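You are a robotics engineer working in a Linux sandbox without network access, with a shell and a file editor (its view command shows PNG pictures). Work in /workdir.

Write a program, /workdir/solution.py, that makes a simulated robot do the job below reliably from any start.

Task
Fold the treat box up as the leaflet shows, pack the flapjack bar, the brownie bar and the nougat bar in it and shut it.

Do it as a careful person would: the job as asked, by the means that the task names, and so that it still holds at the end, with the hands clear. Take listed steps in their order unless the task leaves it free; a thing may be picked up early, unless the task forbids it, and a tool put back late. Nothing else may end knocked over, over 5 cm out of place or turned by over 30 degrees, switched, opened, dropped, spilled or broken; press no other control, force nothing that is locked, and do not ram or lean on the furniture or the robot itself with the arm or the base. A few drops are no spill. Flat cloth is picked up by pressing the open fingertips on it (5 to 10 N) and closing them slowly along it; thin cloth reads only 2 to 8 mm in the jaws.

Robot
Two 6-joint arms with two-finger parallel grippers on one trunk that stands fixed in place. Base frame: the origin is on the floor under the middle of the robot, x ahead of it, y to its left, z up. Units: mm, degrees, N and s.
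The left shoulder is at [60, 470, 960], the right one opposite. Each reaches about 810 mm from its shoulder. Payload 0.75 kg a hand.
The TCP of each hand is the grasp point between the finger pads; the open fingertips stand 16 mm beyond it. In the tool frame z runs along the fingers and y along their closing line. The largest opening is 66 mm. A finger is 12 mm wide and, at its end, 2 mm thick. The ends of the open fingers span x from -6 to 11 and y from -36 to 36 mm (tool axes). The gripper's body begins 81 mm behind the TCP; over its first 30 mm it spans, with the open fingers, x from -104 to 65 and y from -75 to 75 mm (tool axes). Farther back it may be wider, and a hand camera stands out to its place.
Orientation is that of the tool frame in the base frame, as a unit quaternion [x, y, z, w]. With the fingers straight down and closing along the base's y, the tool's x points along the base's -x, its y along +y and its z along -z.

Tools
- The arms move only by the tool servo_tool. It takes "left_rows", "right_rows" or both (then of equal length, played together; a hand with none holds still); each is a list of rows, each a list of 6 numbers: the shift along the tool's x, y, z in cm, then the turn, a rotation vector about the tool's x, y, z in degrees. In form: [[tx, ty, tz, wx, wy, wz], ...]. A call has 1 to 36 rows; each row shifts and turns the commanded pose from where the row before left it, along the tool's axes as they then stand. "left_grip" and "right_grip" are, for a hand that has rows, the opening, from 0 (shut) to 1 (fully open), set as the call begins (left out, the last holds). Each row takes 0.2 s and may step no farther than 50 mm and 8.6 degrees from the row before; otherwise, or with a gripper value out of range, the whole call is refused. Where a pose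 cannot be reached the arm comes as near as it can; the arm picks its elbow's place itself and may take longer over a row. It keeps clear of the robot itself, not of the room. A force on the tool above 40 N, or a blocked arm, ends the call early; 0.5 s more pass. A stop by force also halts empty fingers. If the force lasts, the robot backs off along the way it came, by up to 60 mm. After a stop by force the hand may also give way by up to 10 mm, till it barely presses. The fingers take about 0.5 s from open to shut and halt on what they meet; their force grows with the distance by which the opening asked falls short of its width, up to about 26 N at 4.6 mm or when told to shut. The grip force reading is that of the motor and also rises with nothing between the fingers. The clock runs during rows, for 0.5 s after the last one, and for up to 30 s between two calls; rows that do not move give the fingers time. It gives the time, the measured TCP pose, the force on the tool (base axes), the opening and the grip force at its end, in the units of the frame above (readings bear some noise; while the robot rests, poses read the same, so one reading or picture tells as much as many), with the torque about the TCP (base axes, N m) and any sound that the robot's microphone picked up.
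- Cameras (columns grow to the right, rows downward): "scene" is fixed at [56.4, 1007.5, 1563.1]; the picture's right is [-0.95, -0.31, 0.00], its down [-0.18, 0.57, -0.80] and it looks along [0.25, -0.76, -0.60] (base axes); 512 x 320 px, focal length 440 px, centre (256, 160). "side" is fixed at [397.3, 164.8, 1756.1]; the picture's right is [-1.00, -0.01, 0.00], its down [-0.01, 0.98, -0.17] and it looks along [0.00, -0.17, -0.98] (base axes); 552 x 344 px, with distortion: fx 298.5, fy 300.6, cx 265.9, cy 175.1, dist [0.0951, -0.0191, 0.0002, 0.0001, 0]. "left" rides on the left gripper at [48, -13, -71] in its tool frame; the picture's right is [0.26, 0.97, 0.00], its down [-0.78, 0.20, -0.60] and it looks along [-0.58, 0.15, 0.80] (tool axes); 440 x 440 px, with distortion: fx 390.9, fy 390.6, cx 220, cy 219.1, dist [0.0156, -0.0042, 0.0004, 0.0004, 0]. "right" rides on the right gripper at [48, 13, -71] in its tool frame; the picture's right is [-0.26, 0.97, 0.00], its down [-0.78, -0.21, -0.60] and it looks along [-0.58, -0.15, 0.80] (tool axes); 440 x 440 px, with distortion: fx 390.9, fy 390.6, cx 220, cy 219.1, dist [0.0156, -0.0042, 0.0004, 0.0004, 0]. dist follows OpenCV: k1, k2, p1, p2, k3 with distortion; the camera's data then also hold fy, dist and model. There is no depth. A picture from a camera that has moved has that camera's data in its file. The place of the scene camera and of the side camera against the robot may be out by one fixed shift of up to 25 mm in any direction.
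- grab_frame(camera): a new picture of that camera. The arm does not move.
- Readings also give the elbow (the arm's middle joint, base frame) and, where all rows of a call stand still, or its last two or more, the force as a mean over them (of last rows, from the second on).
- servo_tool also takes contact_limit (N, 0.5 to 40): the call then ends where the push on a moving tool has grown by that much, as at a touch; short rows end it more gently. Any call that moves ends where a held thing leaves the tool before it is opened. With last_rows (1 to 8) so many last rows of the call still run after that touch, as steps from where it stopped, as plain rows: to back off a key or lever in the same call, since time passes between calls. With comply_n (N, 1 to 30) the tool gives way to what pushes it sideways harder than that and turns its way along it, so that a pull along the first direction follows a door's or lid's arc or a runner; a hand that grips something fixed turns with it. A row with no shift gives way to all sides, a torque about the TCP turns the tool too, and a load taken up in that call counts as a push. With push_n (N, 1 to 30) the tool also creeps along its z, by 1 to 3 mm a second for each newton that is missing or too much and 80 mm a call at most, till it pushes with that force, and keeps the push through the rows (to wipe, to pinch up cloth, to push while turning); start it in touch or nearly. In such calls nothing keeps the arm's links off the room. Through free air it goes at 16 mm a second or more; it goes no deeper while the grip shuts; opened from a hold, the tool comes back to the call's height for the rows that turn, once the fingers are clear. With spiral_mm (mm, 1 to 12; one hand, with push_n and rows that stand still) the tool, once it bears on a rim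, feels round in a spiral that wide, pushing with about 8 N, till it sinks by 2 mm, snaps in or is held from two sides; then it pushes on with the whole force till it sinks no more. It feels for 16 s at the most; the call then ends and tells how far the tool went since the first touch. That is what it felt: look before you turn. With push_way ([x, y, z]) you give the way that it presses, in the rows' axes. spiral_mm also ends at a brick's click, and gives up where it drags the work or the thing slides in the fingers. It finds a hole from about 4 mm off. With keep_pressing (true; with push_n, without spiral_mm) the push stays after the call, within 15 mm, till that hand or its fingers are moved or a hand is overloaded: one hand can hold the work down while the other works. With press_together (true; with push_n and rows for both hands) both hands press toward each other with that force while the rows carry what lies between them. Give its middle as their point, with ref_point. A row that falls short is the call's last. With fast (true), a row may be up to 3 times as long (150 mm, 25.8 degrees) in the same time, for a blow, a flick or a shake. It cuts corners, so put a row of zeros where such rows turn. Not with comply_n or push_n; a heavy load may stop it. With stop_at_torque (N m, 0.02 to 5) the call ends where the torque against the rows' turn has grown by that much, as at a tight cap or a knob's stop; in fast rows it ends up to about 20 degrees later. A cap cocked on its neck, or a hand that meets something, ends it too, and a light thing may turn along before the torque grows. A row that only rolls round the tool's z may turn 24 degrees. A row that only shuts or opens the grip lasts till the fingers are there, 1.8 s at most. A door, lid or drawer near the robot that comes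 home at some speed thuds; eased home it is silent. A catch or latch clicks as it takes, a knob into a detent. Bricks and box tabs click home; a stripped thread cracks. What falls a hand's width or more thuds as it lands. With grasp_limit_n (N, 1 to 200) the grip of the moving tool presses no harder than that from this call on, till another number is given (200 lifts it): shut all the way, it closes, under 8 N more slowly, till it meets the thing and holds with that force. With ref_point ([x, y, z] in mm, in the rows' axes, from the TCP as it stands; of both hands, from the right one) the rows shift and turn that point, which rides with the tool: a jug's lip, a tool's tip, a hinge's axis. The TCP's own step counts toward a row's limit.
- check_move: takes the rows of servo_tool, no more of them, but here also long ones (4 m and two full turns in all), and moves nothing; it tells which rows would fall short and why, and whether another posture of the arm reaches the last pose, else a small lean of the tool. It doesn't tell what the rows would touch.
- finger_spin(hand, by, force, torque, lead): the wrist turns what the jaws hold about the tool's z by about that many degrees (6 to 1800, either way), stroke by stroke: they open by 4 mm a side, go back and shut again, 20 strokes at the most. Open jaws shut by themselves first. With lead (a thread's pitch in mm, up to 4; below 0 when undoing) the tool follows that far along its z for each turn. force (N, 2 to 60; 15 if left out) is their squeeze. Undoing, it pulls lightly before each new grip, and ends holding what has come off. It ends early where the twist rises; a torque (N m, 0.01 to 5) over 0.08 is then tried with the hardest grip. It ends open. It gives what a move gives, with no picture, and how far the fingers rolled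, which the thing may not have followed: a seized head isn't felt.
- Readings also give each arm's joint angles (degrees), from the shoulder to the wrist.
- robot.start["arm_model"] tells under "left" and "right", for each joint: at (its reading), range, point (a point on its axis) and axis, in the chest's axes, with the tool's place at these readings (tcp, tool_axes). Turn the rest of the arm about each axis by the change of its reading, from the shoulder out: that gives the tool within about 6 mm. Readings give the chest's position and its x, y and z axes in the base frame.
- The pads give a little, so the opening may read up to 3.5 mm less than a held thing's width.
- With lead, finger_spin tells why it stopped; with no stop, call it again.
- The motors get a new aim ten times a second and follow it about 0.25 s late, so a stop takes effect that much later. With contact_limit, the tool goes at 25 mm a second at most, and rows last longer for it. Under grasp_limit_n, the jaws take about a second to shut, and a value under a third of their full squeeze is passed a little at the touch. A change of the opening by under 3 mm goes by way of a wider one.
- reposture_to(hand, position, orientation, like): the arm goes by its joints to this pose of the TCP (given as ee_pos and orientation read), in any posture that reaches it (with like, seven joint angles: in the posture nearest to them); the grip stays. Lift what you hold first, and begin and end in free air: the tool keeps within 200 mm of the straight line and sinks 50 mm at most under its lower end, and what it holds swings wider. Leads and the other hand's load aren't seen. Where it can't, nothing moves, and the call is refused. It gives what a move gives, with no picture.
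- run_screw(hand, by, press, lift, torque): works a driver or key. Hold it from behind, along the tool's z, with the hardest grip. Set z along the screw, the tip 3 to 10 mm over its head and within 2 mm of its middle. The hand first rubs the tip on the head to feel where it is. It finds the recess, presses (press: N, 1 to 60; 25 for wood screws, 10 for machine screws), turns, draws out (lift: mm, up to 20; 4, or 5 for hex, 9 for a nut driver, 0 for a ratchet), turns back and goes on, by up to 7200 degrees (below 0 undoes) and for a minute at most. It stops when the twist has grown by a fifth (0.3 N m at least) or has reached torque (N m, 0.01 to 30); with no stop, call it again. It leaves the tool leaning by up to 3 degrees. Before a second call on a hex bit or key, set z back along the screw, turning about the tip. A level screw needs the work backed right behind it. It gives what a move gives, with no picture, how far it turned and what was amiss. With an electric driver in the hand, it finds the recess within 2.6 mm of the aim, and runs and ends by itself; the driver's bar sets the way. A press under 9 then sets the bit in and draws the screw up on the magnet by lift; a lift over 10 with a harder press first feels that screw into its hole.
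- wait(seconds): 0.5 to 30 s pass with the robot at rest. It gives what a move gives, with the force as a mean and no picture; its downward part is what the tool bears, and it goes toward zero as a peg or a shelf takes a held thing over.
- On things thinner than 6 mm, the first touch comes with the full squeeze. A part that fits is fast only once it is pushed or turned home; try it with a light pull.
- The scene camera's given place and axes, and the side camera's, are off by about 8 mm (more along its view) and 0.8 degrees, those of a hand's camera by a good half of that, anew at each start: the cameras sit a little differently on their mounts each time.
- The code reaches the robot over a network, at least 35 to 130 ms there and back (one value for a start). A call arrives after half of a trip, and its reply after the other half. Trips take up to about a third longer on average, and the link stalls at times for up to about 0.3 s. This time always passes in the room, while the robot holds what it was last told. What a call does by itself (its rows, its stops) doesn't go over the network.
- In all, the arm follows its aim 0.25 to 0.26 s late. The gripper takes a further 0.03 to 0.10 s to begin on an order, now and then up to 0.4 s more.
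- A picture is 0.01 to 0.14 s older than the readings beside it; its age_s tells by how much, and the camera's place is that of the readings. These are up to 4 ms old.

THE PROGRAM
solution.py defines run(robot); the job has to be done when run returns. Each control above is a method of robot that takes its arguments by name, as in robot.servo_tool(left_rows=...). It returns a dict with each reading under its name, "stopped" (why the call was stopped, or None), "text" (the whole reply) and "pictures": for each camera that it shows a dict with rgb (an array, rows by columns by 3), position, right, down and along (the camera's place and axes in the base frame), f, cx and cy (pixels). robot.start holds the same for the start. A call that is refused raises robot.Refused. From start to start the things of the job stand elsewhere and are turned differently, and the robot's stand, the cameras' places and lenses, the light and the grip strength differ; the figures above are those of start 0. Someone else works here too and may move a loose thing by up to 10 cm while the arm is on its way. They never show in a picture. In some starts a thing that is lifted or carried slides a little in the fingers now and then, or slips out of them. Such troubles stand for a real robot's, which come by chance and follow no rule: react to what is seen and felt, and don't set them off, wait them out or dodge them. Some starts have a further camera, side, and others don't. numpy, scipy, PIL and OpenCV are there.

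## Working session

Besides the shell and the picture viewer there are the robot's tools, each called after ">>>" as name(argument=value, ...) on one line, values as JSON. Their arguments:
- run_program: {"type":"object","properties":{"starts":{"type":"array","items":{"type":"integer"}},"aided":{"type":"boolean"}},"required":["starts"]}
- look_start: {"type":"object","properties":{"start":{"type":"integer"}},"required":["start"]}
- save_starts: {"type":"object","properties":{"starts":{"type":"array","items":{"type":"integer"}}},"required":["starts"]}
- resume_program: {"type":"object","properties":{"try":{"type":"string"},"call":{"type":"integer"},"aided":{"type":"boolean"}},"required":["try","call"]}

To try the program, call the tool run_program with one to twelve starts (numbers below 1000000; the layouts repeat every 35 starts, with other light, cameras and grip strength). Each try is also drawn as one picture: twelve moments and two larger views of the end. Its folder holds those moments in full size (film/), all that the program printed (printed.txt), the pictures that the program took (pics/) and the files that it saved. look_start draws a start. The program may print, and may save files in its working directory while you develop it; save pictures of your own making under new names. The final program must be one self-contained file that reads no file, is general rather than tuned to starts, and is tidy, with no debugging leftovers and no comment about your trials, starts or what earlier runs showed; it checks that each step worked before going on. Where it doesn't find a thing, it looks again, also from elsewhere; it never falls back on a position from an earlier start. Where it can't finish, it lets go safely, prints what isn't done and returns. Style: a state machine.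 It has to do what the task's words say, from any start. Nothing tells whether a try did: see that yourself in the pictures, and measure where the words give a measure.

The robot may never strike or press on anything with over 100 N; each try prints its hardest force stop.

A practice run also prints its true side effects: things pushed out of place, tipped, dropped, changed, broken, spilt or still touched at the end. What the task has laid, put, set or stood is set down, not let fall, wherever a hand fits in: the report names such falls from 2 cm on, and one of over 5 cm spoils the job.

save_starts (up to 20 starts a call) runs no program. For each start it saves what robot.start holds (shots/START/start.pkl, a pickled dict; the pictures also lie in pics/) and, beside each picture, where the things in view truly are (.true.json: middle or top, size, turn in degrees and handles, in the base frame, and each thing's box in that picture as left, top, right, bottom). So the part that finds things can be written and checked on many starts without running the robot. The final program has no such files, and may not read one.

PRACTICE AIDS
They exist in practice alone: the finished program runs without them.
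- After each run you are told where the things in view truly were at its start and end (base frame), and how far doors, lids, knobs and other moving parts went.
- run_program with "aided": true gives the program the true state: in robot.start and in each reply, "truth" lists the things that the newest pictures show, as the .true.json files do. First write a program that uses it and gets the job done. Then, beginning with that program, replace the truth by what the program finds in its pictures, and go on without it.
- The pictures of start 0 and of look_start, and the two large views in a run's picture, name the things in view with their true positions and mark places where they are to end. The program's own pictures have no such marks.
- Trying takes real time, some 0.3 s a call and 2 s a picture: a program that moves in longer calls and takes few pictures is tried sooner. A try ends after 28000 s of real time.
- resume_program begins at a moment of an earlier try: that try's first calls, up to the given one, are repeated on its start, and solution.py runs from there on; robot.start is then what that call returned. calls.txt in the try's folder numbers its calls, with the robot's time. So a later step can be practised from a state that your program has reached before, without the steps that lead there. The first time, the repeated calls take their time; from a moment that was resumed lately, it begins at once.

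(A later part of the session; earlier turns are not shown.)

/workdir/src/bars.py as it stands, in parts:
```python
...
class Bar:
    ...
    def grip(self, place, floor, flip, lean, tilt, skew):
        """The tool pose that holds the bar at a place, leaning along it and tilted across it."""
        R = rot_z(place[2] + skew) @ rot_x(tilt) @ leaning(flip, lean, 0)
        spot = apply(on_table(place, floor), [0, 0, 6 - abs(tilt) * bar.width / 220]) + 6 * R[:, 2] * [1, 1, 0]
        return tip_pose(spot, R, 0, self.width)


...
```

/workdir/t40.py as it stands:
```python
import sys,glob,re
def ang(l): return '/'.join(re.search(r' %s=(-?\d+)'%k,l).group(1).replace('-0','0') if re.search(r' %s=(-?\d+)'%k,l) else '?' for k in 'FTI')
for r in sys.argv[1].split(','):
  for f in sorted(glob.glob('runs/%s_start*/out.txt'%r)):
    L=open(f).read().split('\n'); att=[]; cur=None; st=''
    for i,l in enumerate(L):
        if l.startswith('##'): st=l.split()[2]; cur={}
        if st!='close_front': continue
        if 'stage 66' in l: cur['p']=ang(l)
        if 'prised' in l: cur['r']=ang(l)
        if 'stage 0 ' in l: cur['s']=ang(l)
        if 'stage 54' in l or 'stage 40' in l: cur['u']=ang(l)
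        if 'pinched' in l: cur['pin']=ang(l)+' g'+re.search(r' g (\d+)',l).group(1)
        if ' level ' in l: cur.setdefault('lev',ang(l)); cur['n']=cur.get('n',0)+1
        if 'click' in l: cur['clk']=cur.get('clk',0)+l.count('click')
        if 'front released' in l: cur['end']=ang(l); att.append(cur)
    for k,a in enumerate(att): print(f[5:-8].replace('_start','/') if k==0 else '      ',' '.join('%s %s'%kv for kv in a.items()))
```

```bash
cd /workdir && cat src/front.py src/rig.py
```

```text
from ears import *

# ---------------------------------------------------------------- the front wall
# Stages of the inner fingertip: mm inward of the front crease, lean, gap, height; then N inward and N down.

PRISE = [(-44, -4, 66, 1.6, 0, 6), (-35, -4, 66, 1.6, 14, 6), (-35, -4, 66, 15, 17, 0), (-31, -4, 66, 27, 15, 2),
         (-26, -4, 66, 38, 13, 4), (-16, -4, 66, 49, 9, 6), (-6, -4, 66, 55, 6, 7)]
SCOOP = [(-112, -38, 0, 2, 0, 0), (-99, -38, 0, 3, 4, 0), (-92, -38, 0, 16, 6, -2), (-83, -36, 0, 27, 6, -1),
         (-71, -33, 0, 33, 4, 0), (-53, -30, 0, 31, 4, -2), (-45, -33, 0, 40, 4, -2), (-34, -36, 0, 49, 4, -1)]
RAISE = [(-18, -40, 54, 57, 3, 0), (0, -40, 54, 61, 3, 0), (20, -40, 54, 63, 3, 0), (39, -40, 54, 59, 5, 3),
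         (40.5, -38, 54, 46, 3, 6)]
FLATTEN = [(-66, 22), (-80, 14), (-90, 1)]
BEHIND_FRONT = [(x, y) for y in (35, 50, 62) for x in (0, -30, 30)] + [(0, 115)]


def pinch_stages(begin):
    """The hand comes upright as it shuts, while its outer fingertip slides down the wall."""
    _, lean, gap, height = begin[:4]
    stages = []
    for share, left in ((0.26, 0.66), (0.5, 0.42), (0.76, 0.21), (1, 0)):
        wide, turn = gap + share * (12 - gap), np.radians(left * lean)
        outer = 13 + (height + gap * np.sin(np.radians(lean)) - 13) * (1 - share)
        stages.append((wide * np.cos(turn) - 2, left * lean, wide, outer - wide * np.sin(turn)))
    return stages


def rocked(hinge, T, angle):
    pivot = hinge @ frame([6, 0, 14])
    return pivot @ frame(R=rot_y(angle)) @ inverse(pivot) @ T


def roll_front(rig, box, flat):
    """Sweep the front wall up and its inner wall over the ears, then pinch the two till the tabs click.

    An edge that lies flat is first prised up. The box may slide a little under the holding hand; the working hand follows it.
    """
    arm, hinge = rig.right, box.hinge('front wall')
    stages, ways = flat * PRISE + SCOOP + RAISE, []
    for side, tilt in product((1, -1), (0, 10, -10, 18, -18, 26, -26)):
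        crease = Crease(arm, hinge, 0, 0, side, (tilt, tilt))
        poses = [crease.pose(*stage[:4]) for stage in stages + pinch_stages(stages[-1])]
        ways.append(((tilt / 25) ** 2, poses + [rocked(hinge, poses[-1], 8)]))
    poses, hold = choose_pair(rig, box, arm, ways, BEHIND_FRONT, NOTHING)
    hold_down(rig, rig.left, hold, (0, 0, -28))
    held_at = apply(rig.left.pose, TIP)
    rig.travel(arm, lifted(poses[0], 15) @ frame([0, 0, -20]), stages[0][2])
    for i, (T, (_, _, gap, _, inward, down)) in enumerate(zip(poses, stages)):
        if flat and i == len(PRISE):
            rig.wait(SET_TIME)
            rig.work(arm, frame(hinge[:3, :3] @ (-24, 0, 7)) @ arm.goal, step=6)
            rig.move(arm, lifted(T, 40), gap=0)
            rig.expect(arm)
            rig.note('prised', arm)
        slid = frame(np.clip(apply(rig.left.pose, TIP) - held_at, -10, 10) * [1, 1, 0])
        rig.work(arm, slid @ T, step=5, gap=gap, force=hinge[:3, :3] @ (inward, 0, -down))
        if i == len(stages) - 2:
            short = hinge[:3, 0] @ (apply(arm.goal, TIP) - apply(arm.pose, TIP))
            rig.work(arm, arm.goal, force=arm.force + hinge[:3, 0] * np.clip(short, -3, 5))
        rig.note('stage %d slid %s' % (gap, slid[:2, 3]), arm)
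    *pinch, upright, _ = [slid @ T for T in poses[len(stages):]]
    rig.work(arm, *pinch, upright, turn=7, gap=0, grasp_limit_n=10, force=hinge[:3, :3] @ (2, 0, -4), still=2)
    rig.note('pinched', arm)
    if arm.gap < 36:
        seat_tabs(rig, slid @ hinge, upright)
    rig.move(arm, gap=arm.gap + 20, grasp_limit_n=200, still=2)
    rig.move(arm, lifted(arm.goal, 60))
    let_go(rig, rig.left)
    rig.note('front released', arm)


def seat_tabs(rig, hinge, upright):
    """Rocking the pinch outward lifts the tabs over the floor; rocking it inward drives them into their slots."""
    arm = rig.right
    most = max([8] + [angle for angle in (10, 12) if arm.joints_for(rocked(hinge, upright, angle)) is not None])
    outward, level, inward = [rocked(hinge, upright, angle) for angle in (-14, 3, most)]
    for _ in range(8):
        rig.work(arm, arm.goal, gap=0, grasp_limit_n=200, still=3)
        rig.work(arm, level, turn=3)
        rig.note('level', arm)
        if arm.gap > 11.5:
            rig.work(arm, outward, turn=2, still=2)
        elif arm.gap > 2 * CARD:
            rig.work(arm, inward, turn=1.5, force=(0, 0, -14), still=2)
            rig.note('inward', arm)
            rig.work(arm, arm.goal, arm.goal, arm.goal, level, turn=3, gap=0, grasp_limit_n=7, force=(0, 0, -6))
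        if rig.clicks >= 2 or arm.gap < 2 * CARD:
            return


def flatten_front(rig, box):
    """Sweep a front wall that has sprung open back onto the table, so that it can be rolled afresh."""
    arm, hinge = rig.right, box.hinge('front wall')
    edge = apply(inverse(hinge) @ panel_frames(box.pose, box.angles)['inner wall'], [0, -190, 0])[0]
    path = [(np.clip(edge + 45, -30, 65), 22)] + FLATTEN
    poses = easiest_run(rig, arm, hinge, [(inward, height, -16, 0) for inward, height in path])
    above = lifted(poses[0], 60)
    hold_down(rig, rig.left, choose_pair(rig, box, arm, [(0, 3 * [above] + poses)], BEHIND_FRONT, NOTHING)[1])
    rig.travel(arm, above, 0)
    if rig.move(arm, *poses, step=6) and rig.move(arm, force=(0, 0, -12)):
        rig.wait(2 * SET_TIME)
    rig.note('flattened', arm)
    for hand in (arm, rig.left):
        let_go(rig, hand)


def easiest_run(rig, arm, hinge, stages):
    """The poses for a run of stages (mm inward of a crease, height, lean, gap)."""
    creases = [Crease(arm, hinge, 0, 0, side, (tilt, tilt)) for side in (1, -1) for tilt in (0, 12, -12, 25, -25)]
    return rig.easiest(arm, [((crease.tilts[0] / 30) ** 2, [crease.pose(inward, lean, gap, height) for inward, height, lean, gap in stages])
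                             for crease in creases])


def bear_on_front(rig, box, later=()):
    """Press on top of the front wall with the underside of the right hand's shut fingers.

    Gives the poses for some later places of the fingertips (mm inward of the front crease, height).
    """
    arm = rig.right
    bearing, *poses = easiest_run(rig, arm, box.hinge('front wall'), [(*spot, -58, 0) for spot in [(16, 47), *later]])
    rig.travel(arm, lifted(bearing, 20), 0)
    rig.move(arm, bearing, step=5)
    rig.move(arm, force=(0, 0, -22))
    rig.move(arm, force=arm.firm, still=2)
    rig.note('borne', arm)
    return poses
from boxmodel import *

# ---------------------------------------------------------------- moving

CRUISE = TABLE + 95.0       # height of the fingertips on the way from place to place
NOTHING = np.zeros((0, 4))


def lifted(T, by):
    return frame([0, 0, by]) @ T


def as_balls(points, radius=2.0):
    return np.c_[points, np.full(len(points), radius)]


def swept(arm, poses):
    """The room that an arm takes up in a run of poses."""
    return np.concatenate([arm_balls(arm, arm.joints_for(T)) for T in poses]) + [0, 0, 0, 8]


class Rig:
    """Both arms, and what they have to keep clear of."""

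    def __init__(self, robot, box, bars):
        self.robot, self.box, self.bars = robot, box, bars
        self.left, self.right = self.arms = [Arm(name, robot.start) for name in ('left', 'right')]
        self.leaflet = np.zeros((0, 3))     # points on the leaflet's face
        self.clutter = np.zeros((0, 3))     # points over things that are no part of the job
        self.clicks, self.slipped = 0, False

    def things(self, but=None):
        """Points on all that lies on the table beside the box."""
        return np.concatenate([self.leaflet, self.clutter] + [bar.points for bar in self.bars if bar.place is not None and bar is not but])

    def other(self, arm):
        return self.right if arm is self.left else self.left

    def take(self, reply):
        """Read a reply. Tells whether there was no stop, which makes both arms forget their commanded poses."""
        for arm in self.arms:
            arm.read(reply)
            if reply['stopped']:
                arm.restart()
        self.slipped = 'held thing' in (reply['stopped'] or '')
        self.clicks += sum(line.count('click') for line in reply['text'].splitlines() if line.startswith('heard'))
        return not reply['stopped']

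    def wait(self, seconds):
        before = [arm.pose for arm in self.arms]
        self.take(self.robot.wait(seconds=float(seconds)))
        for arm, pose in zip(self.arms, before):
            backed_off = gap_between(pose, arm.pose)[0] > 5 and np.linalg.norm(arm.felt) < 7
            if backed_off:
                self.note('BACKED OFF', arm)
                arm.restart(0.4)

    def play(self, runs, **options):
        """Take each arm through its run of poses and forces, a row each. Tells whether there was no stop."""
        for arm, run in runs.items():
            if any(gap_between(arm.chain(arm.joints_for(T, nearest=True))[0], T)[0] > 15 for T, _ in run):
                raise Trouble('the %s arm cannot reach %s' % (arm.name, np.round(run[-1][0][:3, 3])))
        rows = {arm: [row for T, force in run for row in arm.rows_to(T, force)] for arm, run in runs.items()}
        count = max(map(len, rows.values()))
        for i in range(0, count, 36):
            part = {arm.name + '_rows': (rows[arm] + [[0.0] * 6] * count)[i:min(i + 36, count)] for arm in runs}
            if not self.take(self.robot.servo_tool(**part, **options)):
                return False
        return True

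    def move(self, arm, *targets, step=25.0, turn=7.0, force=NO_FORCE, still=0, gap=None, **options):
        """Go in straight lines through the targets, the push of the fingertips changing to the force given."""
        poses, last = [], arm.goal
        for T in targets:
            far, angle = gap_between(last, T)
            parts = int(max(far / step, angle / turn) - 1e-6) + 1
            poses += [blend(last, T, (i + 1) / parts) for i in range(parts)]
            last = T
        change = np.asarray(force, float) - arm.force
        ramp = int(np.linalg.norm(change) / 8) + 1
        poses += [last] * (max(ramp - len(poses), 0) + still)
        if gap is not None:
            options[arm.name + '_grip'] = float(np.clip(gap / FULL_GAP, 0, 1))
        return self.play({arm: [(T, arm.force + change * min(1, (i + 1) / ramp)) for i, T in enumerate(poses)]}, **options)

    def work(self, arm, *targets, **options):
        """A move that goes on where card slides in the jaws. Such a stop also ends the other hand's push."""
        other = self.other(arm)
        pose, force = other.goal, other.force
        for _ in range(3):
            if self.move(arm, *targets, **options):
                return True
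            if not self.slipped or (force.any() and not self.move(other, pose, force=force)):
                break
            targets = targets[-1:]
        return False

    def settle(self, arm, within=0.8):
        """In free air: work off what the tool lacks of its goal."""
        for _ in range(3):
            if not within < arm.lack < 10:
                return
            arm.trim = arm.trim + 0.8 * (apply(arm.goal, TIP) - apply(arm.pose, TIP))
            self.move(arm)

    def room(self, arm, q, obstacles):
        """How far the hand and forearm keep from the table, the stand and some obstacles (balls)."""
        balls = arm_balls(arm, q)
        gaps = np.c_[balls[:, 2] - TABLE - CARD, np.hypot(np.maximum(balls[:, 0] - 200, 0), np.maximum(balls[:, 2] - 835, 0)),
                     cdist(balls[:, :3], obstacles[:, :3]) - obstacles[:, 3]]
        return (gaps.min(1) - balls[:, 3]).min()

    def strain(self, arm, poses, obstacles=NOTHING):
        """How near a run of poses comes to the arm's limits and to obstacles: 0 is easy, inf is impossible."""
        worst, last, obstacles = 0.0, None, np.r_[as_balls(self.things(), 8), obstacles]
        for T in poses:
            q = arm.joints_for(T)
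            if q is None or (last is not None and np.abs(q - last).max() > 140):
                return np.inf
            margins = [(67 - q[1]) / 8, (q[2] - 22) / 15, (150 - q[2]) / 15, (q[4] - 10) / 20,
                       (122 - q[4]) / 10, (150 - abs(q[3])) / 40, (170 - abs(q[5])) / 25]
            if min(margins) >= 0:
                margins.append(self.room(arm, q, obstacles) / 15)
            if min(margins) < 0:
                return np.inf
            worst, last = max(worst, (np.maximum(1 - np.array(margins), 0) ** 2).sum()), q
        return worst

    def easiest(self, arm, ways, obstacles=NOTHING):
        """Of some ways (cost, poses), the poses of the one that suits the arm best."""
        best, least = None, np.inf
        for cost, poses in sorted(ways, key=lambda way: way[0]):
            if cost >= least:
                break
            cost += self.strain(arm, [lifted(poses[0], max(CRUISE - poses[0][2, 3] + 15, 0)), *poses], obstacles)
            if cost < least:
                best, least = poses, cost
        if best is None:
            raise Trouble('the %s arm finds no posture for its move' % arm.name)
        return best

    def aloft(self, poses):
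        """The poses, lifted so that the hand is over whatever stands near it."""
        card, raised = self.box.raised_points(), []
        for T in poses:
            hand = apply(T, [TIP, [0, 0, -60], [0, 0, -130]])
            near = cdist(card[:, :2], hand[:, :2]).min(1) < 95
            raised.append(lifted(T, max(card[near, 2].max(initial=CRUISE - 35) + 35 - hand[0, 2], 0)))
        return raised

    def travel(self, arm, T, gap=None):
        """Go up, across by the joints and down to T."""
        arm.trim = np.zeros(3)
        ends = self.aloft([arm.goal, T])
        begin, end = [arm.joints_for(X, nearest=True) for X in ends]
        parts = int(np.max(np.abs(end - begin) / [4, 5, 5, 7, 7, 7])) + 1
        way = self.aloft([arm.chain(q)[0] for q in np.linspace(begin, end, parts + 1)])
        way = [arm.chain(arm.joints_for(X, nearest=True))[0] for X in way]
        if gap_between(arm.goal, way[0])[0] > 20:
            self.move(arm, way[0])
            self.expect(arm)
        if not self.move(arm, *way, T, step=45, turn=8, gap=gap):
            raise Trouble('the %s arm met something on its way' % arm.name)
        if not self.expect(arm):
            self.move(arm, way[-1], T)

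    def expect(self, arm):
        good = arm.learn()
        good or self.note('UNEXPECTED %s %s' % (arm.q - arm.goal_q, arm.q), arm)
        return good

    def park(self, *arms):
        for arm in arms:
            rest = arm.chain(np.array([-12 * np.sign(arm.shoulder[1]), 5, 85, 0, 75, 0]))[0]
            if gap_between(arm.goal, rest)[0] > 30:
                self.travel(arm, rest, FULL_GAP)

    def withdraw(self):
        """Let go of whatever is held or pressed, and get both hands clear."""
        for arm in self.arms:
            try:
                if apply(arm.pose, TIP)[2] < CRUISE + 100:
                    self.move(arm, gap=arm.gap + 10, grasp_limit_n=200, still=2)
                    self.move(arm, arm.chain(arm.joints_for(arm.goal @ frame([0, 0, -40]), nearest=True))[0], step=10)
                self.park(arm)
            except (Trouble, self.robot.Refused) as trouble:
                print('While getting clear: %s.' % trouble)
```

```bash
cd /workdir && cat src/job.py; cat c.sh go.sh
```

```text
from worktop import *

# ---------------------------------------------------------------- the job

ANY_ANGLE = range(-12, 125, 4)
SIDES = ('right side', 'left side')
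EARS = ('left back ear', 'right back ear', 'left front ear', 'right front ear')
NEAR_STAND = 290.0          # at a crease nearer than this, the robot's stand may be in the hand's way
FRONT_AND_SIDES = [dict.fromkeys(FRONT, (0, 25, 55, 90))] + [{name: range(55, 101, 5)} for name in SIDES]
LID = {'back wall': range(0, 91, 6), 'lid': range(0, 91, 10)}


class GiveUp(Exception):
    """A step has been tried too often."""


class Job:
    """The state machine. Each state checks what is done, does one piece of work and names the next state."""

    STATES = ('survey', 'find_bars', 'clear_table', 'fold_sides', 'fold_ears', 'square_sides',
              'close_front', 'press_front', 'fold_lid_edges', 'fold_back', 'pack_bars', 'shut_box', 'done')

    def __init__(self, robot):
        self.box, self.bars = Box(), the_bars()
        self.rig = Rig(robot, self.box, self.bars)
        self.eyes, self.worktop = Eyes(self.rig), None
        self.state, self.interrupted = 'survey', None
        self.tries, self.full_strokes = Counter(), Counter()
        self.loose = []     # groups of creases that have been worked since the last look

    def run(self):
        while self.state != 'done':
            self.rig.note(('state', self))
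            try:
                self.state = getattr(self, self.state)()
            except (Trouble, self.rig.robot.Refused) as trouble:
                print('In %s: %s.' % (self.state, trouble))
                self.rig.note('TROUBLE %s' % trouble)
                self.state, self.interrupted = 'recover', self.interrupted or self.state
            except GiveUp as reason:
                undone = self.STATES[self.STATES.index(self.interrupted or self.state):-1]
                print('Giving up on %s. Not done: %s.' % (reason, ', '.join(undone).replace('_', ' ')))
                self.rig.note('GIVEUP %s' % reason)
                self.state = 'done'
        self.rig.withdraw()

    # ---- shared by the states

    def attempt(self, what, most):
        self.tries[what] += 1
        if self.tries[what] > most:
            raise GiveUp(what)

    def look(self, arm, along, across=0.0):
        """Find the box anew, from over a spot on it and farther out. Gives the hand's picture.

        Where a view leaves doubt, it looks from elsewhere and searches wider.
        """
        box, best, most, view = self.box, None, 0.55, None
        for hand, distance, spans in ((arm, 370, (48, 48, 9)), (self.rig.other(arm), 440, (132, 132, 30)), (arm, 480, (132, 132, 30))):
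            pictures = [self.eyes.look_at(hand, apply(box.pose, [across, along, 0]), distance + box.height_of('lid', 297) / 2, -across / 220),
                        self.eyes.from_scene()]
            seen = track_box(pictures, box, self.loose, spans)
            shown, due = agreement(pictures, seen)
            self.rig.note(('look', self, hand, pictures, seen, shown, due))
            if shown / due > most:
                best, most, view = seen, shown / due, pictures[0]
            if most > 0.78:
                break
            along, across = 40, 0
        if best is None:
            raise Trouble('the box is not seen where it was')
        box.place, box.angles, self.loose = best.place, best.angles, []
        return view

    def misplaced(self, within=22.0):
        """Tells whether the box had strayed from its place; if so it is slid back."""
        lack = self.worktop.place - self.box.place
        if np.hypot(*lack[:2]) < within and abs(wrap(lack[2])) < within / 3:
            return False
        self.attempt('sliding the box to its place', 25)
        drag_box(self.rig, self.box, self.worktop.place)
        self.look(self.rig.left, 40)
        return True

    def stroke(self, name, top, spots):
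        """One stroke at a crease that lies on the table, and a look at what it did. Tells whether it ran to its end."""
        hinge, angle = self.box.hinge(name), self.box.angles[name]
        crease = choose_crease(self.rig, hinge, panel_length(name), spots, 15 if angle < SLIDING else 30, (0, 25, 50),
                               as_balls(self.box.raised_points()))
        self.rig.note('== %s %s %s %s %s' % (name, crease.arm.name, crease.along, crease.side, crease.tilts))
        self.rig.park(self.rig.other(crease.arm))
        whole = fold_stroke(self.rig, crease, angle, top)
        self.look(crease.arm, 0.9 * PANELS[name].hinge[1, 3], 0.7 * PANELS[name].hinge[0, 3])
        return whole

    def fold_on(self, name, least, top, spots):
        """Tells whether a panel was short of its least angle; if so it gets a stroke, to the top where it is steep enough.

        A low panel's angle is hard to see: one that stays low is taken as flat, which suits any low angle.
        """
        angle = self.box.angles[name]
        if angle > least - 2 * max(self.tries[name] - 3, 0):
            return False
        if not self.misplaced(10 if self.box.hinge(name)[0, 3] < NEAR_STAND else 22):
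            self.attempt(name, 12)
            if angle < (22 if self.tries[name] > 2 else 0):
                self.box.angles[name] = 0.0
            self.loose = [{name: ANY_ANGLE}] + [{ear: range(-24, 9, 8)} for ear in carried_by(name)[1:]]
            if self.stroke(name, top + 4 * self.full_strokes[name], spots) and angle >= SLIDING:
                self.full_strokes[name] += 1
        return True

    def locate(self, bar):
        """Find a bar anew: with the fixed cameras, else from the right hand."""
        if not bar.find_in(self.eyes.from_afar()):
            targets = [] if bar.place is None else [bar.place[:2]]
            if not any(bar.find_in([self.eyes.look_at(self.rig.right, np.r_[target, TABLE], 430)])
                       for target in targets + [(400, -170), (560, -150), self.box.place[:2]]):
                raise Trouble('the %s is not to be seen' % bar.name)
        self.rig.note(('bar', bar, 'located'))

    def move_bar(self, bar, ends, slants):
        self.attempt('moving the ' + bar.name, 12)
        self.rig.park(self.rig.left)
        poses = hover_over(self.rig, self.eyes, bar, ends, slants)
        if poses is None or not carry_bar(self.rig, self.eyes, bar, poses):
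            self.rig.park(self.rig.right)
            self.locate(bar)
        self.rig.note(('bar', bar, 'moved'))

    def set_aside(self, bars):
        """Move one of some bars to a free place within easy reach. One that cannot be gripped is drawn nearer."""
        bar, places = self.worktop.clearing_move(bars)
        for place in places:
            ends = grips_at(self.rig, bar, place)
            if plan_carry(self.rig, bar, ends, SLANTED if self.tries['moving the ' + bar.name] % 3 < 2 else SQUARE):
                return self.move_bar(bar, ends, SLANTED)
        self.attempt('moving the ' + bar.name, 12)
        self.rig.park(self.rig.left)
        draw_nearer(self.rig, bar)
        self.rig.park(self.rig.right)
        return self.locate(bar)

    def check_tray(self):
        """See where in the box the bars lie."""
        view = self.look(self.rig.right, 30)
        for bar in self.bars:
            if bar.floor and not bar.fit_to(view, self.box):
                self.rig.park(*self.rig.arms)
                self.locate(bar)
            bar.floor and self.rig.note(('bar', bar, 'moved'))

    def is_packed(self, bar):
        x, y, _ = apply(inverse(self.box.pose), bar.points).T
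        return abs(x).max() < 84 and -60 < y.min() and y.max() < 82

    # ---- the states

    def recover(self):
        self.attempt('the job after many troubles', 14)
        self.rig.withdraw()
        if self.worktop:
            self.look(self.rig.left, 40)
        state, self.interrupted = self.interrupted, None
        return state

    def survey(self):
        """Find the flat blank, and by it learn how the arms and the cameras truly stand."""
        self.attempt('finding the blank', 4)
        self.rig.park(*self.rig.arms)
        if not self.eyes.find_blank(self.box):
            raise Trouble('the blank is not to be seen')
        self.eyes.place_fixed_cameras(self.box)
        if not self.eyes.calibrate(self.box):
            raise Trouble('the views of the blank disagree')
        self.rig.note(('calibrated',))
        return 'find_bars'

    def find_bars(self):
        pictures = self.eyes.place_fixed_cameras(self.box)
        for bar in self.bars:
            self.locate(bar)
        middle = np.mean([bar.place[:2] for bar in self.bars], 0)
        self.worktop = Worktop(self.rig, pictures + [self.eyes.look_at(self.rig.right, np.r_[middle - 30, TABLE], 450)])
        self.rig.note('corner %s place %s' % (self.worktop.corner, self.worktop.place))
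        return 'clear_table'

    def clear_table(self):
        """Get the bars out of the blank's way, and slide it to where both hands reach it."""
        in_the_way = [bar for bar in self.bars if self.worktop.room_beside_blank(bar.points).min()
                      < IN_THE_WAY - 5 * min(self.tries['moving the ' + bar.name], 1.5)]
        if in_the_way:
            self.set_aside(in_the_way)
        return 'clear_table' if in_the_way or self.misplaced() else 'fold_sides'

    def fold_sides(self):
        return 'fold_sides' if any(self.fold_on(name, 79, 148, (0, 60, -60)) for name in SIDES) else 'fold_ears'

    def fold_ears(self):
        for name in EARS:
            if self.box.angles[name] < 72:
                if not self.misplaced():
                    self.attempt(name, 4)
                    side = PANELS[name].parent
                    self.loose = [{name: ANY_ANGLE}, {side: self.box.angles[side] + np.arange(-15, 6, 5)}]
                    self.rig.park(*self.rig.arms)
                    fold_ear(self.rig, self.box, name, 151 + 6 * ('back' in name) + 6 * (self.tries[name] > 1))
                    self.look(*((self.rig.left, 30) if 'back' in name else (self.rig.right, -30)))
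                return 'fold_ears'
        return 'square_sides'

    def square_sides(self):
        """Folding the ears lets the sides sag outward: push them upright again."""
        for name in SIDES:
            what = 'squaring the ' + name
            if self.box.angles[name] < 84 - 3 * self.tries[what]:
                if not self.misplaced():
                    self.attempt(what, 4)
                    self.loose = [{name: ANY_ANGLE}] + [{ear: range(60, 111, 10)} for ear in carried_by(name)[1:]]
                    self.stroke(name, 85 + 10 * self.tries[what], (0, 30, -30))
                return 'square_sides'
        return 'close_front'

    def close_front(self):
        """Roll the front wall over the ears till its tabs click."""
        bend = sum(self.box.angles[name] for name in FRONT)
        if self.box.angles['front wall'] > 78 and (bend > 245 or self.rig.clicks >= 2):
            return 'press_front'
        if self.misplaced(15):
            return 'close_front'
        self.attempt('the front wall', 12)
        self.loose = FRONT_AND_SIDES
        self.rig.park(self.rig.right)
        if bend > 60:
            flatten_front(self.rig, self.box)
        else:
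            roll_front(self.rig, self.box, bool(self.box.height_of('inner wall', -187) < 9 + 7 * (self.tries['the front wall'] % 3 == 1)))
        self.look(self.rig.right, -40)
        for name in SIDES:
            self.tries['squaring the ' + name] = 2
        return 'square_sides' if bend > 60 else 'close_front'

    def press_front(self):
        """Press the tabs right home. A wall that stays up through three presses holds, heard or not."""
        self.attempt('pressing the front wall', 6)
        bear_on_front(self.rig, self.box)
        let_go(self.rig, self.rig.right)
        if self.rig.clicks < 2 and self.tries['pressing the front wall'] < 4:
            self.loose = FRONT_AND_SIDES
            self.look(self.rig.right, -40)
            return 'close_front'
        self.box.angles.update(dict.fromkeys(FRONT + SIDES + EARS, 89.0))
        self.worktop.place[1] -= 45
        return 'fold_lid_edges'

    def fold_lid_edges(self):
        """The wings have to slip in by themselves; the flap is left short, so that its spring holds the lid shut."""
        edges = (('right lid wing', 91, 158, (0, 30)), ('left lid wing', 91, 158, (0,)), ('lid flap', 55, 106, (0, 50, -50)))
        return 'fold_lid_edges' if any(self.fold_on(*edge) for edge in edges) else 'fold_back'

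    def fold_back(self):
        """Stand the back wall up. It springs back to a lean that leaves the tray open."""
        if self.tries['raising the back wall'] and self.box.angles['back wall'] > 33:
            return 'pack_bars'
        if self.box.height_of('lid', 297) > 60:
            self.attempt('raising the back wall', 3)
            self.loose = [LID]
            raise_back(self.rig, self.box)
        elif self.misplaced(15):
            return 'fold_back'
        else:
            self.attempt('lifting the lid', 4)
            self.loose = [LID]
            self.rig.park(self.rig.left)
            lift_lid(self.rig, self.box)
        self.look(self.rig.right, 60)
        return 'fold_back'

    def pack_bars(self):
        for bar in self.bars:
            if not self.is_packed(bar):
                slot = np.r_[apply(self.box.pose, [bar.slot, 8, 0])[:2], self.box.place[2] + 90]
                ends = grips_at(self.rig, bar, slot, CARD, [(-bar.slot / 10, 0)])
                if plan_carry(self.rig, bar, ends, SQUARE):
                    self.move_bar(bar, ends, SQUARE)
                else:
                    self.set_aside([bar])
                self.check_tray()
                return 'pack_bars'
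        return 'shut_box'

    def shut_box(self):
        if self.box.height_of('lid', 297) < 90 and self.box.angles['lid'] > 60:
            return 'done'
        self.attempt('shutting the lid', 4)
        self.loose = [LID]
        shut_lid(self.rig, self.box)
        self.look(self.rig.right, 30)
        return 'shut_box'


def run(robot):
    Job(robot).run()
#!/bin/bash
# c.sh RUN FROM TO PATTERN [LINES]
awk -v a=$2 -v b=$3 '{n=($1=="##"||$1=="!!")?$2:$1; if(n+0>=a&&n+0<=b)print}' runs/$1/out.txt | sed -E 's/  */ /g; s/; the commanded pose.*//; s/ \(the readings are.*//; s/the force on the tool passed its limit at//; s/\[ /[/g;'"$X" | grep -E "${4:-.}" | cut -c1-150 | head -${5:-60}
#!/bin/bash
# go.sh "drive-args"
cat > /workdir/solution.py <<F
import sys; sys.path.insert(0,'/workdir/src')
from job import *
from dev2 import *
$2
def run(robot): drive(robot,$1)
F
```

```bash
cd /workdir && python3 t40.py 068 066; cat solution.py
```

```text
068/22 p 7/30/15 r 0/18/0 s 0/14/-2 u 0/14/-2 pin 0/14/-2 g14 lev 0/14/-2 n 1 end 0/14/-2
       p 18/39/9 r 5/19/0 s 39/56/8 u 92/55/34 pin 88/60/90 g28 lev 90/65/115 n 6 end 52/37/70
       u 107/26/52 pin 91/58/125 g6 lev 90/58/125 n 6 end 45/36/74
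       u 95/41/49 pin 95/45/45 g0 lev 95/45/45 n 1 end 57/37/67
       u 108/26/53 pin 119/35/65 g10 lev 119/45/75 n 2 end 62/35/70
       u 115/27/55 pin 122/36/62 g9 lev 123/46/64 n 1 end 65/34/69
068/35 p 1/0/0 r 1/0/0 s 1/0/0 u 1/0/0 pin 1/0/0 g11 lev 1/0/0 n 1 end 1/0/0
       p 11/25/15 r 0/12/0 s 18/74/9 u 80/88/10 pin 85/62/68 g38 end 46/48/31
       u 102/52/22 pin 110/78/19 g0 lev 113/78/19 n 1 end 66/50/29
       u 108/38/27 pin 120/60/25 g0 lev 121/60/25 n 1 end 85/61/33
       u 108/43/29 pin 119/58/26 g5 lev 119/58/26 n 1 end 70/51/27
068/37 p 5/38/15 r 0/20/0 s 30/71/9 u 91/70/22 pin 90/98/59 g21 lev 89/97/61 n 2 clk 2 end 90/80/99
068/39 p 6/37/15 r 0/19/0 s 25/72/9 u 90/88/9 pin 90/98/59 g21 lev 89/96/64 n 3 clk 2 end 90/80/99
068/40 p 7/33/15 r 0/17/0 s 27/70/9 u 91/64/28 pin 89/97/61 g21 lev 89/95/64 n 3 clk 2 end 90/80/99
068/45 p 8/31/15 r 0/16/0 s 28/70/9 u 91/83/10 pin 90/98/59 g21 lev 89/97/61 n 6 clk 2 end 90/79/100
068/46 p 5/38/15 r 0/20/3 s 29/69/12 u 91/74/19 pin 90/97/59 g22 lev 89/97/61 n 6 end 90/78/101
       u 90/79/100 pin 90/80/100 g8 clk 2 lev 90/80/100 n 1 end 90/80/99
068/47 p 9/25/15 r 0/12/0 s 26/71/9 u 91/82/11 pin 90/98/56 g23 lev 89/97/62 n 3 clk 2 end 90/80/99
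068/49 p 8/35/15 r 0/18/0 s 29/71/9 u 90/86/13 pin 90/98/53 g25 lev 89/96/63 n 3 clk 2 end 90/80/99
068/63 p 7/33/15 r 0/18/0 s 27/70/9 u 91/74/17 pin 90/98/52 g25 lev 89/97/62 n 3 clk 2 end 90/80/99
068/66 p 7/34/15 r 0/17/0 s 29/72/9 u 90/76/22 pin 90/98/59 g21 lev 89/96/63 n 3 clk 2 end 90/80/99
068/67 p 6/36/15 r 0/18/0 s 28/72/9 u 92/56/30 pin 88/77/77 g28 lev 90/71/109 n 2 clk 2 end 90/79/100
import sys; sys.path.insert(0,'/workdir/src')
from job import *
from dev2 import *

import front,job as JJ
JJ.SLANTED=SQUARE
real=front.seat_tabs; count=[0]
def spoil(rig,hinge,upright):
    count[0]+=1
    kind=int(rig.robot.start['left_ee_pos'][0]*10)%2
    if count[0]>1: return real(rig,hinge,upright)
    arm=rig.right
    for _ in range(3*kind):
        rig.work(arm, arm.goal, gap=0, grasp_limit_n=200, still=3)
        if arm.gap<12: return
        rig.work(arm, rocked(hinge,upright,-14), turn=2, still=2)
front.seat_tabs=spoil

def run(robot): drive(robot,)
```

```bash
cd /workdir && sed -i 's/abs(tilt) \* bar.width \/ 220/abs(tilt) * self.width \/ 220/' src/bars.py; for s in 44 36; do echo == $s; grep -E "^## .*(stage|prised|pinched)" runs/069_start$s/out.txt | head -24 | sed -E 's/  */ /g' | cut -c1-210; done
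```

```text
== 44
== 36
```

```bash
cd /workdir && for s in 069_start44 069_start36 068_start49; do echo == $s; grep -E "stage|prised|pinched" runs/$s/out.txt | head -22 | sed -E 's/  */ /g; s/\[ /[/g' | cut -c1-200; done; cat src/dev2.py | head -60
```

```text
== 069_start44
103 stage 0 lean -2 gap 66 anchor [16. 0.5 1.5] e [-2.7 -0.9 -0.3] g 66.0/0 F [-5 6 14] [402, 58] 4 
105 stage 0 lean -2 gap 66 anchor [16. 0.2 1.1] e [-2.6 -0.6 -0.6] g 66.0/0 F [-5 6 22] [402, 58] 4 
123 stage 14 lean 0 gap 66 anchor [15.2 -1.9 0.9] e [-1.2 1.9 -0.8] g 64.9/0 F [2 2 16] [397, 56] 5 R=15
125 stage 14 lean 0 gap 66 anchor [15.3 -1.9 0.9] e [-1.2 2. -0.9] g 65.1/0 F [5 0 24] [397, 56] 5 R=15
143 stage 33 lean 0 gap 66 anchor [21.4 -2. 0.7] e [-1.2 2. -0.9] g 64.9/0 F [9 -4 13] [389, 55] 6 R=33
145 stage 33 lean 0 gap 66 anchor [21.8 -1.9 0.8] e [-1.5 2. -0.8] g 64.9/0 F [9 -3 25] [388, 55] 6 R=33
164 stage 68 lean 10 gap 66 anchor [38.9 -0. 0.8] e [-1.7 0. -1.4] g 64.3/0 F [7 -4 13] [386, 53] 6 R=68
166 stage 68 lean 10 gap 66 anchor [39.3 -0.3 0.6] e [-2.4 0.3 -1.8] g 63.6/0 F [6 0 25] [386, 54] 6 R=68
167 stage 78 lean 23 gap 61 anchor [39.1 -0.2 1.2] e [-2.2 0.6 -2.3] g 58.1/0 F [10 -7 26] [386, 54] 6 R=83
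168 stage 88 lean 33 gap 58 anchor [39. -0.2 1.6] e [-0.8 0.7 -1.4] g 58.0/0 F [8 -5 28] [386, 54] 6 R=89
169 stage 98 lean 38 gap 52 anchor [38.8 -0.4 1.5] e [-1.9 0.6 -3. ] g 48.5/0 F [4 -2 30] [386, 54] 6 R=104
170 stage 108 lean 42 gap 46 anchor [39.1 -0.1 1.8] e [-2.1 0.2 -2.9] g 42.2/0 F [2 1 34] [386, 54] 6 R=114
171 stage 118 lean 47 gap 39 anchor [38.9 -0. 2.1] e [-2. 0. -2.7] g 35.4/0 F [0 2 32] [386, 54] 6 R=124
172 stage 128 lean 50 gap 32 anchor [38.8 -0. 2.1] e [-1.5 0. -2.6] g 29.1/0 F [2 0 30] [386, 54] 6 R=133
173 stage 138 lean 50 gap 24 anchor [37.8 -0.4 2.3] e [-0.1 0.4 -1.5] g 23.5/0 F [4 3 27] [386, 54] 6 R=140 RF=-11 RB=-11
174 stage 148 lean 50 gap 19 anchor [37.1 -0.4 2.4] e [1.2 0.6 -0.7] g 19.9/5 F [4 0 27] [386, 54] 6 R=145 RF=-24 RB=-24
208 stage 0 lean -2 gap 66 anchor [13.5 -1.2 0.3] e [0.2 -1.2 -1.1] g 66.0/0 F [-5 2 20] [407, 63] 0 R=86 RB=-11
210 stage 0 lean -2 gap 66 anchor [13.4 -1.2 0.3] e [0.1 -1.2 -1.1] g 66.0/0 F [-6 3 25] [407, 63] 0 R=86 RB=-11
228 stage 18 lean 0 gap 66 anchor [14.3 1.6 0.2] e [-0.6 1.7 -1.2] g 64.8/0 F [-7 4 23] [416, 63] 0 L=19 R=86 RB=-11
230 stage 18 lean 0 gap 66 anchor [14.5 1.5 0.2] e [-0.5 1.7 -1.2] g 64.9/0 F [-6 3 27] [416, 63] 0 L=19 R=86 RB=-11
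248 stage 46 lean 2 gap 66 anchor [29.1 -0.7 1.2] e [1.6 -0.5 -1.3] g 65.3/0 F [-6 1 18] [421, 66] -1 L=45 R=86 RB=-11
250 stage 46 lean 2 gap 66 anchor [29.3 -0.4 0.9] e [2.1 -0.2 -1.7] g 64.8/0 F [-6 3 29] [421, 66] -1 L=45 R=86 RB=-11
== 069_start36
105 stage 0 lean -2 gap 66 anchor [15.9 -1.1 1.6] e [-2.6 1. -0.1] g 66.1/0 F [9 -4 10] [405, 57] 1 
107 stage 0 lean -2 gap 66 anchor [15.8 -1. 1.4] e [-2.5 0.8 -0.2] g 66.1/0 F [4 -2 20] [405, 57] 1 
125 stage 14 lean 0 gap 66 anchor [13. -0.6 0.9] e [1.3 0.7 -0.6] g 65.2/0 F [3 0 15] [399, 55] 2 R=14
127 stage 14 lean 0 gap 66 anchor [14. -0.9 0.8] e [0.4 1. -0.8] g 65.2/0 F [4 -2 24] [398, 55] 2 R=14
145 stage 35 lean 0 gap 66 anchor [23.4 -1.6 0.9] e [-1.7 1.7 -0.7] g 65.5/0 F [10 -4 16] [390, 56] 3 R=35
147 stage 35 lean 0 gap 66 anchor [23.6 -1.6 0.8] e [-2.1 1.7 -0.8] g 65.0/0 F [5 0 22] [389, 56] 3 R=35
166 stage 70 lean 12 gap 66 anchor [39.9 -3. 1.4] e [-2.5 3.2 -0.9] g 65.0/0 F [8 -4 13] [387, 56] 3 R=69
168 stage 70 lean 12 gap 66 anchor [40.2 -3.4 0.9] e [-3.1 3.7 -1.4] g 64.4/0 F [12 -7 26] [387, 56] 3 R=69
169 stage 80 lean 25 gap 60 anchor [40.4 -3.2 1.3] e [-3.2 3.9 -1.9] g 58.7/0 F [9 -7 25] [387, 56] 3 R=83
170 stage 89 lean 34 gap 57 anchor [40.4 -3.3 1.4] e [-3.4 3.7 -2.5] g 54.5/0 F [7 -4 25] [387, 56] 3 R=94
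171 stage 99 lean 38 gap 51 anchor [40.4 -3.1 1.7] e [-3.1 3.4 -2.2] g 49.3/0 F [3 0 30] [387, 56] 3 R=103
172 stage 109 lean 43 gap 45 anchor [40.1 -3. 1.5] e [-2.9 3.2 -2.7] g 42.8/0 F [-1 4 35] [387, 56] 3 R=113
173 stage 119 lean 47 gap 39 anchor [40. -3.2 1.4] e [-2.7 3.3 -2.8] g 36.5/0 F [-1 3 31] [387, 56] 3 R=122
174 stage 128 lean 50 gap 31 anchor [39. -3. 1.7] e [-1.8 3.1 -2.7] g 29.0/0 F [2 2 29] [388, 56] 3 R=133
175 stage 138 lean 50 gap 24 anchor [38.7 -2.8 2. ] e [-0.9 2.9 -1.6] g 23.8/0 F [1 4 28] [388, 56] 3 R=139 RF=-9 RB=-9
176 stage 148 lean 50 gap 19 anchor [37.9 -2.6 1.9] e [0.4 2.8 -1.1] g 20.2/5 F [3 0 27] [388, 56] 3 R=144 RF=-20 RB=-20
210 stage 0 lean -2 gap 66 anchor [14.6 -0.5 0.9] e [1.3 -0.3 -0.4] g 66.1/1 F [-6 4 21] [412, 59] -1 R=85 RB=-11
212 stage 0 lean -2 gap 66 anchor [14.7 -0.5 0.9] e [1.3 -0.3 -0.4] g 66.1/0 F [-6 4 29] [412, 59] -1 R=85 RB=-11
228 stage 18 lean 0 gap 66 anchor [13.7 -1.1 1. ] e [-1.2 -0.8 -0.5] g 64.6/0 F [-8 5 23] [422, 59] 0 L=18 R=85 RB=-11
230 stage 18 lean 0 gap 66 anchor [13.9 -1.2 0.6] e [-1. -0.9 -0.8] g 64.6/0 F [-7 4 26] [422, 59] 0 L=18 R=85 RB=-11
263 stage 46 lean 2 gap 66 anchor [26.6 1. 0.8] e [-0.9 1.3 -0.6] g 65.2/0 F [-4 2 20] [406, 56] 0 L=45 R=85 RB=-11
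265 stage 46 lean 2 gap 66 anchor [26.7 1.1 0.8] e [-0.7 1.3 -0.7] g 65.0/0 F [-6 2 27] [406, 56] 0 L=45 R=85 RB=-11
== 068_start49
108 stage 0 lean -2 gap 66 anchor [15.2 -2.4 0.3] e [-2. 2.1 -1.1] g 66.0/0 F [13 -6 15] [414, 52] 2 
110 stage 0 lean -2 gap 66 anchor [15.2 -2.5 -0.2] e [-2. 2.3 -1.5] g 66.0/0 F [1 2 21] [414, 52] 2 
128 stage 6 lean 0 gap 66 anchor [15.2 -3.4 0.2] e [-2.1 3.3 -1.6] g 65.3/0 F [-1 3 13] [409, 51] 2 R=8
130 stage 6 lean 0 gap 66 anchor [15.5 -3.6 -0.6] e [-2.4 3.6 -2.5] g 65.3/0 F [13 -8 25] [408, 51] 2 R=8
146 stage 32 lean 0 gap 66 anchor [21.8 -1.3 0. ] e [-1.9 1.3 -1.7] g 64.5/0 F [3 0 15] [401, 51] 4 R=30
148 stage 32 lean 0 gap 66 anchor [21.8 -1.3 -0.4] e [-1.9 1.3 -2.2] g 64.4/0 F [9 -4 26] [400, 51] 4 R=30
165 stage 65 lean 6 gap 66 anchor [39.8 -1.7 0.1] e [-2.2 1.6 -1.9] g 65.3/0 F [3 -2 12] [396, 53] 4 R=63
167 stage 65 lean 6 gap 66 anchor [39.6 -1.6 -0.2] e [-2.2 1.5 -2.2] g 65.0/0 F [11 -8 24] [396, 53] 4 R=63
168 stage 75 lean 20 gap 61 anchor [39.7 -1.9 0.2] e [-2.2 2.2 -2.9] g 60.3/0 F [11 -8 24] [396, 53] 4 R=72
169 stage 86 lean 31 gap 58 anchor [40.1 -1.8 0.2] e [-2.7 2. -3.4] g 56.7/0 F [7 -7 25] [396, 53] 4 R=85
170 stage 96 lean 37 gap 53 anchor [39.9 -1.8 0.5] e [-2.7 1.9 -3.6] g 50.6/0 F [5 -4 27] [396, 53] 4 R=96
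171 stage 107 lean 42 gap 47 anchor [39.8 -2. 0.3] e [-2.7 2. -3.9] g 44.1/0 F [2 1 36] [396, 53] 4 R=107
172 stage 117 lean 46 gap 40 anchor [38.8 -2. 0.6] e [-1.6 2. -3.8] g 37.1/0 F [-1 1 32] [396, 53] 4 R=117
173 stage 127 lean 50 gap 32 anchor [38.2 -1.9 0.6] e [-0.9 2. -3.8] g 30.2/0 F [1 2 31] [397, 53] 4 R=128
174 stage 138 lean 50 gap 25 anchor [36.1 -2. 1. ] e [1.3 2.1 -3.1] g 22.8/0 F [4 -1 26] [397, 53] 4 R=136 RF=-5 RB=-5
175 stage 148 lean 50 gap 19 anchor [35.3 -2.2 1.3] e [2.3 2.3 -2.5] g 17.9/7 F [5 1 26] [397, 53] 4 R=143 RF=-16 RB=-16
191 stage 0 lean -2 gap 66 anchor [11.6 1.3 -0.6] e [-1.4 1.4 -2. ] g 65.3/0 F [-8 6 22] [395, 53] 4 R=82 RB=-4
193 stage 0 lean -2 gap 66 anchor [11.8 1.3 -0.6] e [-1.2 1.4 -2. ] g 65.1/0 F [-6 4 26] [395, 53] 4 R=82 RB=-4
211 stage 6 lean 0 gap 66 anchor [11.5 3.1 -0.5] e [-1.8 2.9 -1.9] g 65.0/0 F [-6 4 25] [398, 53] 3 L=10 R=82 RB=-4
213 stage 6 lean 0 gap 66 anchor [11.8 3. -0.5] e [-1.5 2.9 -1.9] g 65.1/0 F [-6 5 26] [399, 53] 3 L=10 R=82 RB=-4
230 stage 28 lean 0 gap 66 anchor [17.6 1.8 -0.5] e [-0.4 1.9 -1.9] g 63.8/0 F [-7 5 20] [403, 54] 3 L=30 R=82 RB=-4
232 stage 28 lean 0 gap 66 anchor [17.9 1.3 -0.6] e [-0.1 1.6 -2.1] g 63.7/0 F [-5 2 24] [403, 54] 3 L=30 R=82 RB=-4
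"dev harness: logging, truth, checkpoints"
import pickle,copy,time,traceback,os
from rig import *
np.set_printoptions(suppress=True,linewidth=200,precision=1)
SH={'left side':'L','right side':'R','left front ear':'LF','right front ear':'RF','left back ear':'LB','right back ear':'RB','front wall':'F','wall top':'T','inner wall':'I','back wall':'B','lid':'lid','left lid wing':'LW','right lid wing':'RW','lid flap':'flap'}
class Spy:
    def __init__(s,robot):
        s.robot=robot; s.start=robot.start; s.Refused=robot.Refused; s.n=0; s.T={}; s.f=open('out.txt','w'); s.last=s.start; s.upd(s.start)
    def upd(s,r):
        s.seen={t['name']:t for t in r.get('truth',[])}; s.T.update(s.seen)
    def p(s,*a): print(*a,file=s.f,flush=True)
    def __getattr__(s,name):
        f=getattr(s.robot,name)
        def g(**k):
            r=f(**k); s.n+=1; s.upd(r)
            if name!='grab_frame':
                s.last=r
                extra=[l for l in r['text'].split('\n') if not l.startswith(('left_','right_','left joints allow','right joints allow','chest','clock','stops so'))]
                extra=[l for l in extra if name!='wait' or 'stop' in l or 'back' in l or 'ound' in l or 'click' in l]
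                if extra: s.p('   !!',s.n,extra)
            return r
        return g
    def state(s,names=None):
        t=s.seen.get('treat box')
        return ('%s %d%s '%([int(v) for v in t['centre'][:2]],t['yaw'],' tilt%s'%t['tilt'] if t['tilt'] else '') if t else '')+' '.join('%s=%.0f'%(v,s.seen['treat box '+k]['now']) for k,v in SH.items() if 'treat box '+k in s.seen and (abs(s.seen['treat box '+k]['now'])>1.5 if names is None else k in names))
WATCH={'press_front':['front wall','wall top','inner wall'],'crease_front':['wall top','inner wall'],'close_front':['front wall','wall top','inner wall','left side','right side','left front ear','right front ear'],'fold_lid_edges':['left lid wing','right lid wing','lid flap'],'fold_back':['back wall','lid','lid flap'],'shut_box':['back wall','lid','lid flap','left lid wing','right lid wing'],'survey':[],'find_bars':[],'clear_table':[],'pack_bars':[]}
def note(rig,tag,arm=None):
    s=rig.robot
    if isinstance(tag,tuple):
        kind=tag[0]
        if kind=='state':
            job=tag[1]; rig.watch=WATCH.get(job.state); rig.robot=None; pickle.dump(job,open('job%d.pkl'%s.n,'wb')); rig.robot=s
            s.p('##',s.n,job.state,'t=%d'%s.last['clock'],'real %d'%(time.time()-s.t0))
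            if job.state in s.until: raise Stop()
            return
        if kind=='picture': return s.grab_frame(camera='scene') and None
        if kind=='look':
            _,job,hand,ps,b,shown,due=tag; t=true_box(rig,None) if s.T else b
            record(rig,job.loose,ps,[job.eyes.casts[n] for n in (hand.name,'scene')],before=job.box,truth=t)
            return s.p(s.n,'LOOK',np.int32(b.place),b.place-t.place,' '.join('%s=%d/%d'%(SH[k],round(t.angles[k]),round(b.angles[k])) for k in SH if abs(b.angles[k]-t.angles[k])>5 and 'treat box '+k in s.seen or any(k in g for g in job.loose)),'%.2f'%(shown/due))
        if kind=='calibrated':
            if s.T: rig.G=gauge(s,rig.box)
            return
        if kind=='bar':
            b=tag[1]; t=s.seen.get(b.name); o=''
            if t:
                c=apply(rig.G,t['centre']); o='err %s z %.0f tilt %s'%(np.r_[b.place[:2]-c[:2],wrap(2*(b.place[2]-t['yaw']-np.degrees(np.arctan2(rig.G[1,0],rig.G[0,0]))))/2],t['centre'][2],t['tilt'])
            tag='BAR %s %s %s %s %s'%(b.name[0],tag[2],np.int32(b.place),o,np.round(b.report,2).tolist() if tag[2] in('aim','unseen','located','moved') else '')
        if kind=='stage':
            if not getattr(rig,'detail',1): return
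            tag='stage %.0f lean %.0f gap %.0f anchor %s'%(*tag[2:],tag[1].anchor_now())
    s.p(s.n,tag,*(['e',apply(arm.pose,TIP)-apply(arm.goal,TIP),'g %.1f/%.0f'%(arm.gap,arm.squeeze),'F',np.round(s.last[arm.name+'_ft_force']).astype(int)] if arm else []),s.state(getattr(rig,'watch',None)))
class Stop(Exception): pass
def drive(robot,resume=None,until=(),prep=None):
    import job as J,glob
    spy=Spy(robot); spy.until=until; spy.t0=time.time()
    if resume:
        j=pickle.load(open(glob.glob('/workdir/runs/%s/job%d.pkl'%resume)[0],'rb')); j.rig.robot=spy; spy.n=resume[1]; j.__dict__.setdefault('full_strokes',Counter()); j.rig.__dict__.setdefault('clicks',0)
    else: j=J.Job(spy)
    if prep: prep(j)
```

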